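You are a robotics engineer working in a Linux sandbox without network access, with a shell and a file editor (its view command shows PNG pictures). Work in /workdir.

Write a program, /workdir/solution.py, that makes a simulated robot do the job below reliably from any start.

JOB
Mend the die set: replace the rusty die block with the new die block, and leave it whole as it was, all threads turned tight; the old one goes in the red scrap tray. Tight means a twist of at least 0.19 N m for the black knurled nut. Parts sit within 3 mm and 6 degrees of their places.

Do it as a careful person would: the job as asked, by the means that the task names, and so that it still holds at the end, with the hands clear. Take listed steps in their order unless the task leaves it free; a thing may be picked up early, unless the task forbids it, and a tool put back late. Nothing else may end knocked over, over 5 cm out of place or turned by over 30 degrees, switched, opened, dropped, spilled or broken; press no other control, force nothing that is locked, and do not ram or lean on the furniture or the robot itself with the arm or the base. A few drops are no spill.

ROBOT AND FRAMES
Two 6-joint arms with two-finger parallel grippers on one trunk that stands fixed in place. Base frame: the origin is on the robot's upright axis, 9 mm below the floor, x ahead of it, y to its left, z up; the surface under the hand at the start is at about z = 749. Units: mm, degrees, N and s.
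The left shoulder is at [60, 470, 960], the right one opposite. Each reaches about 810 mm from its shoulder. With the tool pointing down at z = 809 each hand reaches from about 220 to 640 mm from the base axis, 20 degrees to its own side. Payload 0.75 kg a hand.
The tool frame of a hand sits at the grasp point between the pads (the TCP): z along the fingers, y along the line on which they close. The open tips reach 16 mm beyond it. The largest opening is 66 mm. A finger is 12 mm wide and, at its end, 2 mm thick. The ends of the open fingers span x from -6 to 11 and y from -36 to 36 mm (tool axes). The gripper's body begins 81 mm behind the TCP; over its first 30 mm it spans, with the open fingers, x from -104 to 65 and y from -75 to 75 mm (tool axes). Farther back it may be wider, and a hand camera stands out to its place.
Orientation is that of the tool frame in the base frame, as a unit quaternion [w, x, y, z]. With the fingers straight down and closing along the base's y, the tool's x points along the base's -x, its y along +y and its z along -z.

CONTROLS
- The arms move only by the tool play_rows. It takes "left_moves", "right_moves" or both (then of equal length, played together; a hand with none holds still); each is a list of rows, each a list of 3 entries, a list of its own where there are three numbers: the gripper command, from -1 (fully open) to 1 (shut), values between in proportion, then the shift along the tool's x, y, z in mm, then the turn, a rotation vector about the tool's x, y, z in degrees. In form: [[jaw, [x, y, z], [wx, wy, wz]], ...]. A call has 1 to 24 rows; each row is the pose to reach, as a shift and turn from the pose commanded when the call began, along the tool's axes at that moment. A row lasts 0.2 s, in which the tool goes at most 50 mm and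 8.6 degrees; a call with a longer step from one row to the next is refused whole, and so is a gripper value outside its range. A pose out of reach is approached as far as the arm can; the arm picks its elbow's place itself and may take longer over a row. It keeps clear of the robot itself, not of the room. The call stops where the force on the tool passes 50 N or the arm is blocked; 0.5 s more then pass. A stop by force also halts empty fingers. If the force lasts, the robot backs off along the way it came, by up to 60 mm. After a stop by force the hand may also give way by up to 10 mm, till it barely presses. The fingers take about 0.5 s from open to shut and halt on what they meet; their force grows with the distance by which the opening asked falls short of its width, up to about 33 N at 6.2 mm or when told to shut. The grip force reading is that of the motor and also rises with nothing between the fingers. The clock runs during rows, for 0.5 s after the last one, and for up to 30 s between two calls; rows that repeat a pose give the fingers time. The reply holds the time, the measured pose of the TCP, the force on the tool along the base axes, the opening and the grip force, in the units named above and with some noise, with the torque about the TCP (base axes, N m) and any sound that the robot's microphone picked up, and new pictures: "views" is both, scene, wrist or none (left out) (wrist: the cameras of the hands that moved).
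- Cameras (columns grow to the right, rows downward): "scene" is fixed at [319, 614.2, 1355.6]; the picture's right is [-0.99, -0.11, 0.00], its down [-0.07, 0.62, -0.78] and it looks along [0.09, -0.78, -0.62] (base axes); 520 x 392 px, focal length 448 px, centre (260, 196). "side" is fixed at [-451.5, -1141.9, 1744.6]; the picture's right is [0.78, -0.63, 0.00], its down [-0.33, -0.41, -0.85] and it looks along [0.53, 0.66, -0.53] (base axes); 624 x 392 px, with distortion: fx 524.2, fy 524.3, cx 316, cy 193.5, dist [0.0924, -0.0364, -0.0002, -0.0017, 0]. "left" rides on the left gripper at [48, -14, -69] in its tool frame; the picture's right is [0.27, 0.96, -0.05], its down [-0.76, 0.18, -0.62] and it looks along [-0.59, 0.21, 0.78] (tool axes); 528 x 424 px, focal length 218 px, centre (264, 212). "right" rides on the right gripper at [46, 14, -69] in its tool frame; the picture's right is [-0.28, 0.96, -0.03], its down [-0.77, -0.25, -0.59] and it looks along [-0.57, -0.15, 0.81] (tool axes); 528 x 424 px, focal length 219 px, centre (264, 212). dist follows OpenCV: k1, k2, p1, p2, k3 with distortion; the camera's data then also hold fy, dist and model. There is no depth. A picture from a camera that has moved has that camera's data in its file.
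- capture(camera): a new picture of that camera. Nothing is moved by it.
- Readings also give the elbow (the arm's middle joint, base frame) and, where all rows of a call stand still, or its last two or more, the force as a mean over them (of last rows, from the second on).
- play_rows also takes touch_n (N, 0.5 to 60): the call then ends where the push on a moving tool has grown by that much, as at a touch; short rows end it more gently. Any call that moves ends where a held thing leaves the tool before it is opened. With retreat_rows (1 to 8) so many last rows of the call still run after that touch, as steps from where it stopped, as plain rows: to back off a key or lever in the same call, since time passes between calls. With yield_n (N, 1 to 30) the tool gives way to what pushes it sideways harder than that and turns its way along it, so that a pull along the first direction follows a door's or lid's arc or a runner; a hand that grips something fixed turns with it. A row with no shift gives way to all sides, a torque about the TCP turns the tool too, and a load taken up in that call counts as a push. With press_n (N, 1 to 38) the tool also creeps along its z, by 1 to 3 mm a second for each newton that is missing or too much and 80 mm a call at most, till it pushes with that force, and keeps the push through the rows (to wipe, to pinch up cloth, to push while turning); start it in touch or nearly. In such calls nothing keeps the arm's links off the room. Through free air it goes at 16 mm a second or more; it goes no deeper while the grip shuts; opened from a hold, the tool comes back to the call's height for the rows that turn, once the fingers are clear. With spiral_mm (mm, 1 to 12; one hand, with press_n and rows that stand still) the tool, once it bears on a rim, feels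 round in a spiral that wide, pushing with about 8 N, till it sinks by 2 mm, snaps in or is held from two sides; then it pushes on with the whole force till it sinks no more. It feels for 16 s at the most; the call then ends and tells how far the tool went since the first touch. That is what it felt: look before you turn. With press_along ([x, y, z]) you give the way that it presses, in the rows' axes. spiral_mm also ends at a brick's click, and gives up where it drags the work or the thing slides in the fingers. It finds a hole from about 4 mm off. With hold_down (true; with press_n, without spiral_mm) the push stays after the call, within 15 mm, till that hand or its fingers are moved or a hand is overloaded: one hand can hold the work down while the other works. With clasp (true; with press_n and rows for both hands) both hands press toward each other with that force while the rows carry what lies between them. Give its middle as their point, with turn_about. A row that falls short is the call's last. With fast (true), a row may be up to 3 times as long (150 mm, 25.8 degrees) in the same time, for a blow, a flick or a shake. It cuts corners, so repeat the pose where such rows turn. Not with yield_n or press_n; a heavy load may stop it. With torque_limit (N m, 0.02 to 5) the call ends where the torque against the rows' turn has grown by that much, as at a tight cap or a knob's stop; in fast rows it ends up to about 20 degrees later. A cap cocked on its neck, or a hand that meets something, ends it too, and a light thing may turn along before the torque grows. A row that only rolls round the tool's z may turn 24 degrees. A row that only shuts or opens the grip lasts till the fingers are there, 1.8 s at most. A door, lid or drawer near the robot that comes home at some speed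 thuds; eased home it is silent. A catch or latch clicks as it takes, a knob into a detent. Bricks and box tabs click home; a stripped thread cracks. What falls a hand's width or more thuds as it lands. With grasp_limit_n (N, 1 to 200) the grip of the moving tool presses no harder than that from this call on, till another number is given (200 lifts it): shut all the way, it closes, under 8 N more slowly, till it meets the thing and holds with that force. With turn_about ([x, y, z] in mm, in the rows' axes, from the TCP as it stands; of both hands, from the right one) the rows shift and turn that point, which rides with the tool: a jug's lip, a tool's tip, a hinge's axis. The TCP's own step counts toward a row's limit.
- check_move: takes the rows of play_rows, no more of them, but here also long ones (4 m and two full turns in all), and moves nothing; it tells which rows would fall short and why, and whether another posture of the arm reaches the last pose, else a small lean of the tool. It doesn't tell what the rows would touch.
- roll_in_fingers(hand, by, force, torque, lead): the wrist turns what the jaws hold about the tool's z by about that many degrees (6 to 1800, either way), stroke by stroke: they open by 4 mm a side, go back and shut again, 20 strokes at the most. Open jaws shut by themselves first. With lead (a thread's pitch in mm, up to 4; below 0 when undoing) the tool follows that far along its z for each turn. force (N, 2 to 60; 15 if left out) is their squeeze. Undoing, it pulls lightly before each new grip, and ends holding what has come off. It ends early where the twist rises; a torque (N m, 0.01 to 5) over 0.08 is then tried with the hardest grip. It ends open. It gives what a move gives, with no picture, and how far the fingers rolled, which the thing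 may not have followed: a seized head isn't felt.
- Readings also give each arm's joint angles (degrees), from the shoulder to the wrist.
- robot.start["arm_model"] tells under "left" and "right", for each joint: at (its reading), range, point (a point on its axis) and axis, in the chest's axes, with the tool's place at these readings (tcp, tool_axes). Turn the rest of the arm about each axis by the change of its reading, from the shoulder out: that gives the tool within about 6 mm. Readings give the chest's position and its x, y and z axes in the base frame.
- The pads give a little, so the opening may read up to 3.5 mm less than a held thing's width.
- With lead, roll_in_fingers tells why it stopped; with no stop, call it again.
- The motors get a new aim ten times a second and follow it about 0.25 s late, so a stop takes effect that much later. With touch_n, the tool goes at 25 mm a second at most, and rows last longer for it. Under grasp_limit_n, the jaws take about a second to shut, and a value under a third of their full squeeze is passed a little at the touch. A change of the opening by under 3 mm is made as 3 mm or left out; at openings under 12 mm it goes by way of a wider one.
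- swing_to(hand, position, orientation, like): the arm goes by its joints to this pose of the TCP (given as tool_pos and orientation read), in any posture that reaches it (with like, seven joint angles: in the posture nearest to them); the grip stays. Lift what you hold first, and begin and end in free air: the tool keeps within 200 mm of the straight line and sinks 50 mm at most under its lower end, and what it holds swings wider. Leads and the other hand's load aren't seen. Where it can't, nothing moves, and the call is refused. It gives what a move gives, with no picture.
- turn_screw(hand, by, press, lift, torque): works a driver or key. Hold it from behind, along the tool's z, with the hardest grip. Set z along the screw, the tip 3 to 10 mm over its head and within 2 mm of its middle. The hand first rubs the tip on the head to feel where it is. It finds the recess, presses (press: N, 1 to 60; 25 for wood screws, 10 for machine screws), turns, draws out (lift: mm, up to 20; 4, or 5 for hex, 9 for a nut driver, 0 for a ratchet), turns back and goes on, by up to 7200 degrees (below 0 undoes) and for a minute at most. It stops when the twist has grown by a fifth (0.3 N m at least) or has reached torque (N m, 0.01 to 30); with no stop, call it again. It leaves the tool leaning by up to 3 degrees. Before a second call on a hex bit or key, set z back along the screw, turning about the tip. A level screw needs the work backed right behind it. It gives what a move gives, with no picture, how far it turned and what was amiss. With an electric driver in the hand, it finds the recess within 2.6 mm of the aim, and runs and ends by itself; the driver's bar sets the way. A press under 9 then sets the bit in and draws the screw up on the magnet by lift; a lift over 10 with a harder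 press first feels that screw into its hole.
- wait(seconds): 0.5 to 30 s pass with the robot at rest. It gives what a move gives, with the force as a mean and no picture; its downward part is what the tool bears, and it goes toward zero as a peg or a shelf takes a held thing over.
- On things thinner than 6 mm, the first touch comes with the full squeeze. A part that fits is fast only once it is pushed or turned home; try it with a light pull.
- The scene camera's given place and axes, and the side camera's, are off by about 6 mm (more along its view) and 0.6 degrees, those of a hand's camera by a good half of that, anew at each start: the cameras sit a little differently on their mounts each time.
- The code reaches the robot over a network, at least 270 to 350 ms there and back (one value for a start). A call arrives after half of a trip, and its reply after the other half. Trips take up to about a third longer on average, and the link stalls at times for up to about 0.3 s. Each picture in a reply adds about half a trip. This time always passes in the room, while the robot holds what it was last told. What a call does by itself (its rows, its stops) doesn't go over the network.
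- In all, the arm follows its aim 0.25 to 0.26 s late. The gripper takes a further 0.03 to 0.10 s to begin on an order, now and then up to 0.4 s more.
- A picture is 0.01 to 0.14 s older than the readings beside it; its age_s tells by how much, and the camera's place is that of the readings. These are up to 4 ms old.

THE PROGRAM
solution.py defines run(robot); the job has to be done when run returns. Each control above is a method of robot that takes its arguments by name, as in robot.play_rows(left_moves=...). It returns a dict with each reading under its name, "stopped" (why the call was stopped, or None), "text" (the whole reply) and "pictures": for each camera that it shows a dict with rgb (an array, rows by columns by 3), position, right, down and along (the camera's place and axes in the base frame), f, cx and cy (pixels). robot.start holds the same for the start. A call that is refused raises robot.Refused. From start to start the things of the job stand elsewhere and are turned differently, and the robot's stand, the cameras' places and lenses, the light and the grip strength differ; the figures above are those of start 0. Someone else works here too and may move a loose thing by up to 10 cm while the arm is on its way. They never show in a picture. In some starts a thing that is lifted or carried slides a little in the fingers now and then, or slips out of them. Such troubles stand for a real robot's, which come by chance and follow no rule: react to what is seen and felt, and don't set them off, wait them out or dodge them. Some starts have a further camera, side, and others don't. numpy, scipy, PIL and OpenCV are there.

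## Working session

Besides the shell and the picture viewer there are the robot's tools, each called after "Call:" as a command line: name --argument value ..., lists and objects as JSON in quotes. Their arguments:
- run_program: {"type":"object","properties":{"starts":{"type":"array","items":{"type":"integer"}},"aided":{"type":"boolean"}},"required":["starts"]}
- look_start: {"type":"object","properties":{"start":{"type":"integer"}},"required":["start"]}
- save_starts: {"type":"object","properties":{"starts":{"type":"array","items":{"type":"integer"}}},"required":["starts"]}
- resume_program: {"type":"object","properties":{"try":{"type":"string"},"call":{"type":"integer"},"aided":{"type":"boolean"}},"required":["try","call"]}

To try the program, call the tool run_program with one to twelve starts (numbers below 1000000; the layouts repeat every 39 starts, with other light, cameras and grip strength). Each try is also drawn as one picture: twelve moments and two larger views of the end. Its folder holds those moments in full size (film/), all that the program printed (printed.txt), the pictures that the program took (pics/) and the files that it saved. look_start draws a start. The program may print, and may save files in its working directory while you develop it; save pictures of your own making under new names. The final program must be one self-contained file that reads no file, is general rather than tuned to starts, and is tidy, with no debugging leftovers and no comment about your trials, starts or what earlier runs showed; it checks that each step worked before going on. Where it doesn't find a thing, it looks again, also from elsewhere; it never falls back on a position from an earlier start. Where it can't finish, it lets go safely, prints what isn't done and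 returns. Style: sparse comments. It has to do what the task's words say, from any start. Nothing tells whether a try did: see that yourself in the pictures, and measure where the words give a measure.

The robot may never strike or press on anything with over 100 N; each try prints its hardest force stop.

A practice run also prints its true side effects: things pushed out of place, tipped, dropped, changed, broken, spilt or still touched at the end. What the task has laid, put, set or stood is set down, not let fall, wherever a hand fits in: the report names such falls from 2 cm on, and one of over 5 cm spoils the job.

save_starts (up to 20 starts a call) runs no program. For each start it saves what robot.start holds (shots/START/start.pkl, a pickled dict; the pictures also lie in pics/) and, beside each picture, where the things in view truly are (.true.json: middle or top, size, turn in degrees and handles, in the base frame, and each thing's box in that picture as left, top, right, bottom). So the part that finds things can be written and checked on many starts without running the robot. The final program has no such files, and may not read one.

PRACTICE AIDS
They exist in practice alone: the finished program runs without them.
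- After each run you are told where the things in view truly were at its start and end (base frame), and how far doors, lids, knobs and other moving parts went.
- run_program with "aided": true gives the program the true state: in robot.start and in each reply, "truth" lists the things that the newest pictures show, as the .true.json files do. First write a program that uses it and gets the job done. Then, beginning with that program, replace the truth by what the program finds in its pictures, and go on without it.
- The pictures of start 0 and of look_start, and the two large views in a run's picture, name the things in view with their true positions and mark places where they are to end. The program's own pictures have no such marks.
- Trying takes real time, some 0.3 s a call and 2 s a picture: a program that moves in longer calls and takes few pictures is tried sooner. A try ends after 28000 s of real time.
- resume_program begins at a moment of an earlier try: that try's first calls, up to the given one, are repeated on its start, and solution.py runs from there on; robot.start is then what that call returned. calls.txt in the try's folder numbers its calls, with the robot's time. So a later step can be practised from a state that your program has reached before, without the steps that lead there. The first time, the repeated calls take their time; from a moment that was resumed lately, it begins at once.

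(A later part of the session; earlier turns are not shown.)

Call:
run_program --starts '[147,45,49,54,55,56,57,58,60,61,63,64]' --aided false

```text
start 147: the program ran to its end; ended at 1097 s after 633 calls; force stops 0; side effects: none; picture: runs/027_start147/film.png
truly, at the start (base frame, mm): die set sole middle [442.0, 10.0, 758.0], turned -32.0 degrees; new die block middle [564.0, -308.0, 751.0], turned 65.0 degrees; blue retainer middle [442.0, 10.0, 775.0], turned -32.0 degrees; black knurled nut middle [399.0, 37.0, 786.0], turned -32.0 degrees; black knurled nut middle [485.0, -17.0, 787.0], turned 179.0 degrees; rusty die block middle [442.0, 10.0, 748.0], turned -32.0 degrees; red scrap tray top [436.0, 199.0, 735.0], turned -83.0 degrees; red scrap tray middle [436.0, 199.0, 748.0], turned -83.0 degrees; spares board middle [537.0, -397.0, 741.0], turned -44.0 degrees
truly, at the end (base frame, mm): die set sole middle [435.0, 4.0, 758.0], turned -35.0 degrees; new die block middle [435.0, 4.0, 748.0], turned -35.0 degrees; punch pin middle [435.0, 4.0, 756.0], turned -22.0 degrees; punch pin middle [519.0, -54.0, 756.0], turned -24.0 degrees; blue retainer middle [435.0, 5.0, 775.0], turned 145.0 degrees; black knurled nut middle [393.0, 33.0, 786.0], turned 84.0 degrees; black knurled nut middle [477.0, -25.0, 786.0], turned 72.0 degrees; rusty die block middle [437.0, 196.0, 742.0], turned 7.0 degrees; red scrap tray top [436.0, 199.0, 735.0], turned -83.0 degrees; spares board middle [537.0, -397.0, 741.0], turned -44.0 degrees; red scrap tray middle [436.0, 199.0, 748.0], turned -83.0 degrees

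start 45: the program ran to its end; ended at 1341 s after 822 calls; force stops 1, the hardest at 50 N; side effects: none; picture: runs/027_start45/film.png
truly, at the start (base frame, mm): die set sole middle [490.0, -60.0, 770.0], turned -95.0 degrees; new die block middle [458.0, -295.0, 762.0], turned 178.0 degrees; punch pin middle [499.0, 57.0, 768.0], turned -95.0 degrees; punch pin middle [490.0, -60.0, 768.0], turned -95.0 degrees; punch pin middle [480.0, -176.0, 768.0], turned -95.0 degrees; blue retainer middle [490.0, -60.0, 789.0], turned -95.0 degrees; black knurled nut middle [495.0, -1.0, 802.0], turned -95.0 degrees; black knurled nut middle [485.0, -118.0, 802.0], turned -95.0 degrees; rusty die block middle [490.0, -60.0, 758.0], turned -95.0 degrees; red scrap tray top [466.0, 285.0, 744.0], turned -92.0 degrees; spares board middle [450.0, -373.0, 751.0], turned -97.0 degrees; red scrap tray middle [466.0, 285.0, 758.0], turned -92.0 degrees
truly, at the end (base frame, mm): die set sole middle [497.0, -61.0, 770.0], turned -95.0 degrees; new die block middle [497.0, -61.0, 758.0], turned -95.0 degrees; punch pin middle [487.0, -177.0, 768.0], turned -70.0 degrees; blue retainer middle [497.0, -60.0, 789.0], turned -95.0 degrees; black knurled nut middle [502.0, -3.0, 802.0], turned -176.0 degrees; black knurled nut middle [492.0, -119.0, 802.0], turned -172.0 degrees; rusty die block middle [467.0, 280.0, 752.0], turned -2.0 degrees; red scrap tray top [466.0, 285.0, 744.0], turned -92.0 degrees; spares board middle [450.0, -373.0, 751.0], turned -97.0 degrees; red scrap tray middle [466.0, 285.0, 758.0], turned -92.0 degrees

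start 49: the program ran to its end; ended at 1092 s after 658 calls; force stops 0; side effects: none; picture: runs/027_start49/film.png
truly, at the start (base frame, mm): die set sole middle [366.0, 122.0, 766.0], turned -77.0 degrees; new die block middle [432.0, -184.0, 751.0], turned 161.0 degrees; punch pin middle [342.0, 225.0, 764.0], turned -77.0 degrees; punch pin middle [366.0, 122.0, 764.0], turned -77.0 degrees; blue retainer middle [366.0, 122.0, 784.0], turned -77.0 degrees; black knurled nut middle [354.0, 174.0, 796.0], turned -174.0 degrees; black knurled nut middle [378.0, 71.0, 797.0], turned 112.0 degrees; rusty die block middle [366.0, 122.0, 755.0], turned -77.0 degrees; red scrap tray top [393.0, 371.0, 742.0], turned -89.0 degrees; red scrap tray middle [393.0, 371.0, 755.0], turned -89.0 degrees; die set leaflet middle [641.0, 68.0, 871.0], turned -87.0 degrees
truly, at the end (base frame, mm): die set sole middle [367.0, 116.0, 766.0], turned -77.0 degrees; new die block middle [367.0, 116.0, 755.0], turned -77.0 degrees; blue retainer middle [367.0, 116.0, 784.0], turned -77.0 degrees; black knurled nut middle [355.0, 168.0, 795.0], turned 56.0 degrees; black knurled nut middle [379.0, 64.0, 795.0], turned 89.0 degrees; rusty die block middle [395.0, 365.0, 750.0], turned 1.0 degrees; red scrap tray top [393.0, 371.0, 742.0], turned -89.0 degrees; red scrap tray middle [393.0, 371.0, 755.0], turned -89.0 degrees; spares board middle [529.0, -343.0, 749.0], turned -112.0 degrees

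start 54: the program ran to its end; ended at 1126 s after 691 calls; force stops 1, the hardest at 50 N; side effects: none; picture: runs/027_start54/film.png
truly, at the start (base frame, mm): die set sole middle [441.0, 32.0, 763.0], turned -122.0 degrees; new die block middle [426.0, -234.0, 743.0], turned -175.0 degrees; punch pin middle [496.0, 120.0, 761.0], turned -122.0 degrees; punch pin middle [441.0, 32.0, 761.0], turned -122.0 degrees; punch pin middle [385.0, -56.0, 761.0], turned -122.0 degrees; blue retainer middle [441.0, 32.0, 780.0], turned -122.0 degrees; black knurled nut middle [468.0, 76.0, 792.0], turned 94.0 degrees; black knurled nut middle [413.0, -12.0, 792.0], turned -122.0 degrees; rusty die block middle [441.0, 32.0, 753.0], turned -122.0 degrees; red scrap tray top [422.0, 352.0, 740.0], turned -102.0 degrees; red scrap tray middle [422.0, 352.0, 753.0], turned -102.0 degrees; die set leaflet middle [705.0, -67.0, 868.0], turned -91.0 degrees
truly, at the end (base frame, mm): die set sole middle [442.0, 35.0, 763.0], turned -124.0 degrees; new die block middle [441.0, 35.0, 753.0], turned -124.0 degrees; punch pin middle [500.0, 121.0, 761.0], turned -122.0 degrees; punch pin middle [441.0, 35.0, 761.0], turned -101.0 degrees; punch pin middle [384.0, -52.0, 761.0], turned -121.0 degrees; blue retainer middle [441.0, 35.0, 780.0], turned -124.0 degrees; black knurled nut middle [471.0, 78.0, 792.0], turned 25.0 degrees; black knurled nut middle [413.0, -8.0, 792.0], turned 144.0 degrees; rusty die block middle [423.0, 349.0, 747.0], turned 168.0 degrees; red scrap tray top [422.0, 352.0, 740.0], turned -102.0 degrees; spares board middle [367.0, -437.0, 746.0], turned -112.0 degrees; red scrap tray middle [422.0, 352.0, 753.0], turned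 -102.0 degrees

start 55: the program ran to its end; ended at 1243 s after 757 calls; force stops 0; side effects: none; picture: runs/027_start55/film.png
truly, at the start (base frame, mm): die set sole middle [415.0, -47.0, 762.0], turned -46.0 degrees; new die block middle [399.0, -312.0, 754.0], turned 48.0 degrees; blue retainer middle [415.0, -47.0, 779.0], turned -46.0 degrees; black knurled nut middle [380.0, -10.0, 790.0], turned 62.0 degrees; black knurled nut middle [451.0, -84.0, 791.0], turned -128.0 degrees; rusty die block middle [415.0, -47.0, 752.0], turned -46.0 degrees; red scrap tray top [408.0, 251.0, 739.0], turned -99.0 degrees; red scrap tray middle [408.0, 251.0, 752.0], turned -99.0 degrees; die set leaflet middle [660.0, 55.0, 868.0], turned -95.0 degrees
truly, at the end (base frame, mm): die set sole middle [415.0, -45.0, 762.0], turned -47.0 degrees; new die block middle [415.0, -45.0, 752.0], turned 132.0 degrees; punch pin middle [484.0, -121.0, 760.0], turned -67.0 degrees; blue retainer middle [415.0, -45.0, 779.0], turned 133.0 degrees; black knurled nut middle [450.0, -83.0, 790.0], turned 144.0 degrees; rusty die block middle [409.0, 250.0, 746.0], turned -9.0 degrees; red scrap tray top [408.0, 251.0, 739.0], turned -99.0 degrees; spares board middle [460.0, -353.0, 745.0], turned -90.0 degrees; red scrap tray middle [408.0, 251.0, 752.0], turned -99.0 degrees

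start 56: the program ran to its end; ended at 1120 s after 677 calls; force stops 0; side effects: none; picture: runs/027_start56/film.png
truly, at the start (base frame, mm): die set sole middle [456.0, -34.0, 759.0], turned -95.0 degrees; new die block middle [424.0, -247.0, 752.0], turned 12.0 degrees; blue retainer middle [456.0, -34.0, 776.0], turned -95.0 degrees; black knurled nut middle [461.0, 16.0, 789.0], turned -6.0 degrees; black knurled nut middle [452.0, -85.0, 787.0], turned -95.0 degrees; rusty die block middle [456.0, -34.0, 749.0], turned -95.0 degrees; red scrap tray top [468.0, 299.0, 737.0], turned -81.0 degrees; red scrap tray middle [468.0, 299.0, 749.0], turned -81.0 degrees; spares board middle [495.0, -326.0, 743.0], turned -91.0 degrees
truly, at the end (base frame, mm): die set sole middle [458.0, -29.0, 759.0], turned -93.0 degrees; new die block middle [458.0, -30.0, 749.0], turned -93.0 degrees; blue retainer middle [458.0, -29.0, 776.0], turned 87.0 degrees; black knurled nut middle [460.0, 21.0, 787.0], turned 14.0 degrees; black knurled nut middle [456.0, -80.0, 787.0], turned 174.0 degrees; rusty die block middle [467.0, 299.0, 744.0], turned -171.0 degrees; red scrap tray top [468.0, 299.0, 737.0], turned -81.0 degrees; red scrap tray middle [468.0, 299.0, 749.0], turned -81.0 degrees; spares board middle [495.0, -326.0, 743.0], turned -91.0 degrees

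start 57: the program ran to its end; ended at 1156 s after 699 calls; force stops 1, the hardest at 50 N; side effects: none; picture: runs/027_start57/film.png
truly, at the start (base frame, mm): die set sole middle [371.0, -17.0, 776.0], turned -104.0 degrees; new die block middle [397.0, -332.0, 767.0], turned 149.0 degrees; punch pin middle [399.0, 93.0, 774.0], turned -104.0 degrees; punch pin middle [371.0, -17.0, 774.0], turned -104.0 degrees; blue retainer middle [371.0, -17.0, 795.0], turned -104.0 degrees; black knurled nut middle [385.0, 38.0, 809.0], turned -60.0 degrees; black knurled nut middle [358.0, -73.0, 810.0], turned -139.0 degrees; rusty die block middle [371.0, -17.0, 765.0], turned -104.0 degrees; red scrap tray top [541.0, 238.0, 751.0], turned -99.0 degrees; die set leaflet middle [661.0, -169.0, 879.0], turned -94.0 degrees; red scrap tray middle [541.0, 238.0, 765.0], turned -99.0 degrees; spares board middle [334.0, -397.0, 758.0], turned -96.0 degrees
truly, at the end (base frame, mm): die set sole middle [368.0, -8.0, 776.0], turned -102.0 degrees; new die block middle [368.0, -9.0, 765.0], turned -102.0 degrees; punch pin middle [392.0, 102.0, 774.0], turned -110.0 degrees; punch pin middle [368.0, -9.0, 774.0], turned -125.0 degrees; punch pin middle [344.0, -120.0, 774.0], turned -139.0 degrees; blue retainer middle [369.0, -8.0, 795.0], turned -102.0 degrees; black knurled nut middle [380.0, 47.0, 808.0], turned -58.0 degrees; black knurled nut middle [356.0, -64.0, 808.0], turned -81.0 degrees; rusty die block middle [542.0, 236.0, 759.0], turned -9.0 degrees; red scrap tray top [541.0, 238.0, 751.0], turned -99.0 degrees; spares board middle [334.0, -397.0, 758.0], turned -96.0 degrees; red scrap tray middle [541.0, 238.0, 765.0],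 turned -99.0 degrees

start 58: the program ran to its end; ended at 1202 s after 723 calls; force stops 0; side effects: none; picture: runs/027_start58/film.png
truly, at the start (base frame, mm): die set sole middle [415.0, -158.0, 762.0], turned -123.0 degrees; new die block middle [335.0, -404.0, 755.0], turned 174.0 degrees; punch pin middle [471.0, -70.0, 760.0], turned -123.0 degrees; punch pin middle [415.0, -158.0, 760.0], turned -123.0 degrees; blue retainer middle [415.0, -158.0, 780.0], turned -123.0 degrees; black knurled nut middle [443.0, -114.0, 792.0], turned -125.0 degrees; black knurled nut middle [387.0, -202.0, 793.0], turned -57.0 degrees; rusty die block middle [415.0, -158.0, 752.0], turned -123.0 degrees; red scrap tray top [444.0, 220.0, 739.0], turned -84.0 degrees; spares board middle [415.0, -494.0, 746.0], turned -87.0 degrees; red scrap tray middle [444.0, 220.0, 752.0], turned -84.0 degrees; die set leaflet middle [702.0, -104.0, 868.0], turned -90.0 degrees
truly, at the end (base frame, mm): die set sole middle [418.0, -159.0, 762.0], turned 54.0 degrees; new die block middle [418.0, -159.0, 752.0], turned 54.0 degrees; punch pin middle [417.0, -159.0, 760.0], turned 68.0 degrees; punch pin middle [480.0, -75.0, 760.0], turned 99.0 degrees; blue retainer middle [418.0, -159.0, 780.0], turned 54.0 degrees; black knurled nut middle [387.0, -201.0, 791.0], turned 78.0 degrees; black knurled nut middle [448.0, -117.0, 791.0], turned -96.0 degrees; rusty die block middle [445.0, 218.0, 746.0], turned -174.0 degrees; red scrap tray top [444.0, 220.0, 739.0], turned -84.0 degrees; spares board middle [415.0, -494.0, 746.0], turned -87.0 degrees; red scrap tray middle [444.0, 220.0, 752.0], turned -84.0 degrees

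start 60: the program ran to its end; ended at 998 s after 592 calls; force stops 0; side effects: none; picture: runs/027_start60/film.png
truly, at the start (base frame, mm): die set sole middle [463.0, 32.0, 768.0], turned -136.0 degrees; new die block middle [512.0, -293.0, 761.0], turned -157.0 degrees; punch pin middle [535.0, 101.0, 766.0], turned -136.0 degrees; punch pin middle [391.0, -37.0, 766.0], turned -136.0 degrees; blue retainer middle [463.0, 32.0, 784.0], turned -136.0 degrees; black knurled nut middle [499.0, 66.0, 796.0], turned -69.0 degrees; black knurled nut middle [427.0, -3.0, 795.0], turned -56.0 degrees; rusty die block middle [463.0, 32.0, 758.0], turned -136.0 degrees; red scrap tray top [476.0, 339.0, 745.0], turned -84.0 degrees; red scrap tray middle [476.0, 339.0, 758.0], turned -84.0 degrees; spares board middle [527.0, -312.0, 751.0], turned -80.0 degrees
truly, at the end (base frame, mm): die set sole middle [460.0, 34.0, 768.0], turned -132.0 degrees; new die block middle [460.0, 34.0, 758.0], turned -132.0 degrees; punch pin middle [527.0, 108.0, 766.0], turned -117.0 degrees; blue retainer middle [460.0, 33.0, 784.0], turned 48.0 degrees; black knurled nut middle [493.0, 71.0, 795.0], turned -58.0 degrees; black knurled nut middle [426.0, -3.0, 795.0], turned -78.0 degrees; rusty die block middle [479.0, 337.0, 752.0], turned 6.0 degrees; red scrap tray top [476.0, 339.0, 745.0], turned -84.0 degrees; red scrap tray middle [476.0, 339.0, 758.0], turned -84.0 degrees; spares board middle [527.0, -312.0, 751.0], turned -80.0 degrees

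start 61: the program ran to its end; ended at 1120 s after 679 calls; force stops 0; side effects: none; picture: runs/027_start61/film.png
truly, at the start (base frame, mm): die set sole middle [423.0, -131.0, 774.0], turned -47.0 degrees; new die block middle [483.0, -405.0, 763.0], turned 114.0 degrees; blue retainer middle [423.0, -131.0, 791.0], turned -47.0 degrees; black knurled nut middle [389.0, -93.0, 804.0], turned 152.0 degrees; black knurled nut middle [458.0, -168.0, 803.0], turned -31.0 degrees; rusty die block middle [423.0, -131.0, 764.0], turned -47.0 degrees; red scrap tray top [486.0, 242.0, 751.0], turned -117.0 degrees; red scrap tray middle [486.0, 242.0, 764.0], turned -117.0 degrees; spares board middle [372.0, -450.0, 757.0], turned -95.0 degrees
truly, at the end (base frame, mm): die set sole middle [419.0, -135.0, 774.0], turned -47.0 degrees; new die block middle [419.0, -135.0, 764.0], turned -47.0 degrees; punch pin middle [350.0, -61.0, 772.0], turned -47.0 degrees; punch pin middle [419.0, -135.0, 772.0], turned 1.0 degrees; blue retainer middle [419.0, -135.0, 791.0], turned 133.0 degrees; black knurled nut middle [385.0, -98.0, 802.0], turned 32.0 degrees; black knurled nut middle [454.0, -172.0, 802.0], turned 43.0 degrees; rusty die block middle [488.0, 240.0, 758.0], turned -27.0 degrees; red scrap tray top [487.0, 243.0, 751.0], turned -117.0 degrees; spares board middle [372.0, -450.0, 757.0], turned -95.0 degrees; red scrap tray middle [487.0, 243.0, 764.0], turned -117.0 degrees

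start 63: the program ran to its end; ended at 1027 s after 628 calls; force stops 0; side effects: none; picture: runs/027_start63/film.png
truly, at the start (base frame, mm): die set sole middle [425.0, -33.0, 759.0], turned -108.0 degrees; new die block middle [526.0, -357.0, 752.0], turned 6.0 degrees; blue retainer middle [425.0, -33.0, 777.0], turned -108.0 degrees; black knurled nut middle [442.0, 16.0, 789.0], turned -113.0 degrees; black knurled nut middle [409.0, -82.0, 789.0], turned 178.0 degrees; rusty die block middle [425.0, -33.0, 749.0], turned -108.0 degrees; red scrap tray top [536.0, 248.0, 736.0], turned -68.0 degrees; red scrap tray middle [536.0, 248.0, 749.0], turned -68.0 degrees
truly, at the end (base frame, mm): die set sole middle [405.0, -35.0, 759.0], turned -108.0 degrees; new die block middle [405.0, -35.0, 749.0], turned -108.0 degrees; punch pin middle [374.0, -134.0, 757.0], turned -93.0 degrees; blue retainer middle [406.0, -35.0, 777.0], turned -108.0 degrees; black knurled nut middle [421.0, 15.0, 788.0], turned 79.0 degrees; black knurled nut middle [390.0, -84.0, 788.0], turned 24.0 degrees; rusty die block middle [537.0, 252.0, 744.0], turned 22.0 degrees; red scrap tray top [535.0, 251.0, 736.0], turned -68.0 degrees; spares board middle [521.0, -389.0, 743.0], turned -97.0 degrees; red scrap tray middle [535.0, 251.0, 749.0], turned -68.0 degrees

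start 64: the program ran to its end; ended at 1181 s after 708 calls; force stops 0; side effects: none; picture: runs/027_start64/film.png
truly, at the start (base frame, mm): die set sole middle [443.0, -140.0, 769.0], turned -129.0 degrees; new die block middle [373.0, -425.0, 762.0], turned 142.0 degrees; punch pin middle [507.0, -62.0, 767.0], turned -129.0 degrees; punch pin middle [443.0, -140.0, 767.0], turned -129.0 degrees; punch pin middle [380.0, -217.0, 767.0], turned -129.0 degrees; blue retainer middle [443.0, -140.0, 786.0], turned -129.0 degrees; black knurled nut middle [475.0, -101.0, 797.0], turned -38.0 degrees; black knurled nut middle [412.0, -178.0, 798.0], turned -11.0 degrees; rusty die block middle [443.0, -140.0, 760.0], turned -129.0 degrees; red scrap tray top [477.0, 203.0, 747.0], turned -66.0 degrees; red scrap tray middle [477.0, 203.0, 760.0], turned -66.0 degrees; spares board middle [341.0, -450.0, 753.0], turned -114.0 degrees; die set leaflet middle [668.0, -195.0, 876.0], turned -93.0 degrees
truly, at the end (base frame, mm): die set sole middle [427.0, -145.0, 769.0], turned -132.0 degrees; new die block middle [427.0, -146.0, 760.0], turned -132.0 degrees; punch pin middle [494.0, -72.0, 767.0], turned -124.0 degrees; punch pin middle [427.0, -146.0, 767.0], turned -99.0 degrees; punch pin middle [360.0, -219.0, 767.0], turned -133.0 degrees; blue retainer middle [427.0, -146.0, 786.0], turned -132.0 degrees; black knurled nut middle [460.0, -108.0, 797.0], turned 130.0 degrees; black knurled nut middle [393.0, -182.0, 797.0], turned -77.0 degrees; rusty die block middle [342.0, -78.0, 750.0], turned -106.0 degrees; red scrap tray top [477.0, 203.0, 747.0], turned -66.0 degrees; spares board middle [341.0, -450.0, 753.0], turned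 -114.0 degrees; red scrap tray middle [477.0, 203.0, 760.0], turned -66.0 degrees
FAILED scrap_old_block 704 Failure('the left arm is held up')
```

```bash
cd /workdir && ls runs | tail -15 && python dev/summ.py 027 900
```

```text
024_start77
025_start23
026_start23
027_start147
027_start45
027_start49
027_start54
027_start55
027_start56
027_start57
027_start58
027_start60
027_start61
027_start63
027_start64
start45 [67, 182, 36, 39, 85, 29, 290, 41, 53] lines 8 on 2 snug ['1860', '1840']
      588:SITS nut None 45 67 True ; 774:STOP
start49 [51, 139, 39, 44, 82, 24, 239, 26, 14] lines 8 on 2 snug ['1580', '1600']
      019:FOUND die set [-11, 4, -2, 0, 0, -3]; 379:SITS retainer None 76 113 True 
start54 [29, 152, 32, 44, 79, 31, 252, 37, 35] lines 8 on 2 snug ['1580', '1540']
      677:STOP
start55 [30, 158, 33, 40, 99, 25, 316, 39, 17] lines 8 on 2 snug ['1920', '1920']
      701:FOUND die set [10, -5, 0, 0, 0, 1]
start56 [32, 141, 39, 39, 79, 29, 258, 40, 20] lines 8 on 2 snug ['1520', '1520']
start57 [53, 127, 33, 43, 76, 28, 278, 40, 21] lines 8 on 2 snug ['1900', '1900']
      683:STOP
start58 [46, 206, 34, 45, 74, 29, 211, 35, 43] lines 8 on 2 snug ['1420', '1420']
      645:FOUND die set [-7, -12, 0, 0, 0, 179]
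start60 [42, 111, 37, 41, 76, 30, 199, 38, 18] lines 8 on 2 snug ['1220', '1240', '1220']
      435:SITS nut None 43 67 True ; 536:SITS nut None 40 67 True 
start61 [17, 142, 34, 40, 92, 20, 291, 41, 2] lines 8 on 2 snug ['1740', '1720', '1740']
start63 [29, 116, 42, 39, 90, 27, 227, 36, 22] lines 8 on 2 snug ['1320', '1340', '600', '1260', '1340']
      290:SITS punch pin None 28 40 True ; 459:LOST nut; 459:FOUND nut [-64, 64, 0, 0, 0, -29]; 570:FOUND die set [5, -11, 0, 0, 0, -2]
start64 [45, 166, 39, 38, 70, 30, 296] lines 8 on 2 snug ['1920', '1920']
      684:SITS nut None 50 67 True ; 684:FOUND die set [-267, 615, 0, 0, 0, 47]; 684:SHORT; 684:SHORT; 684:SHORT
start147 [44, 136, 42, 46, 80, 28, 210, 28, 19] lines 8 on 2 snug ['1300', '1320', '1320']
```

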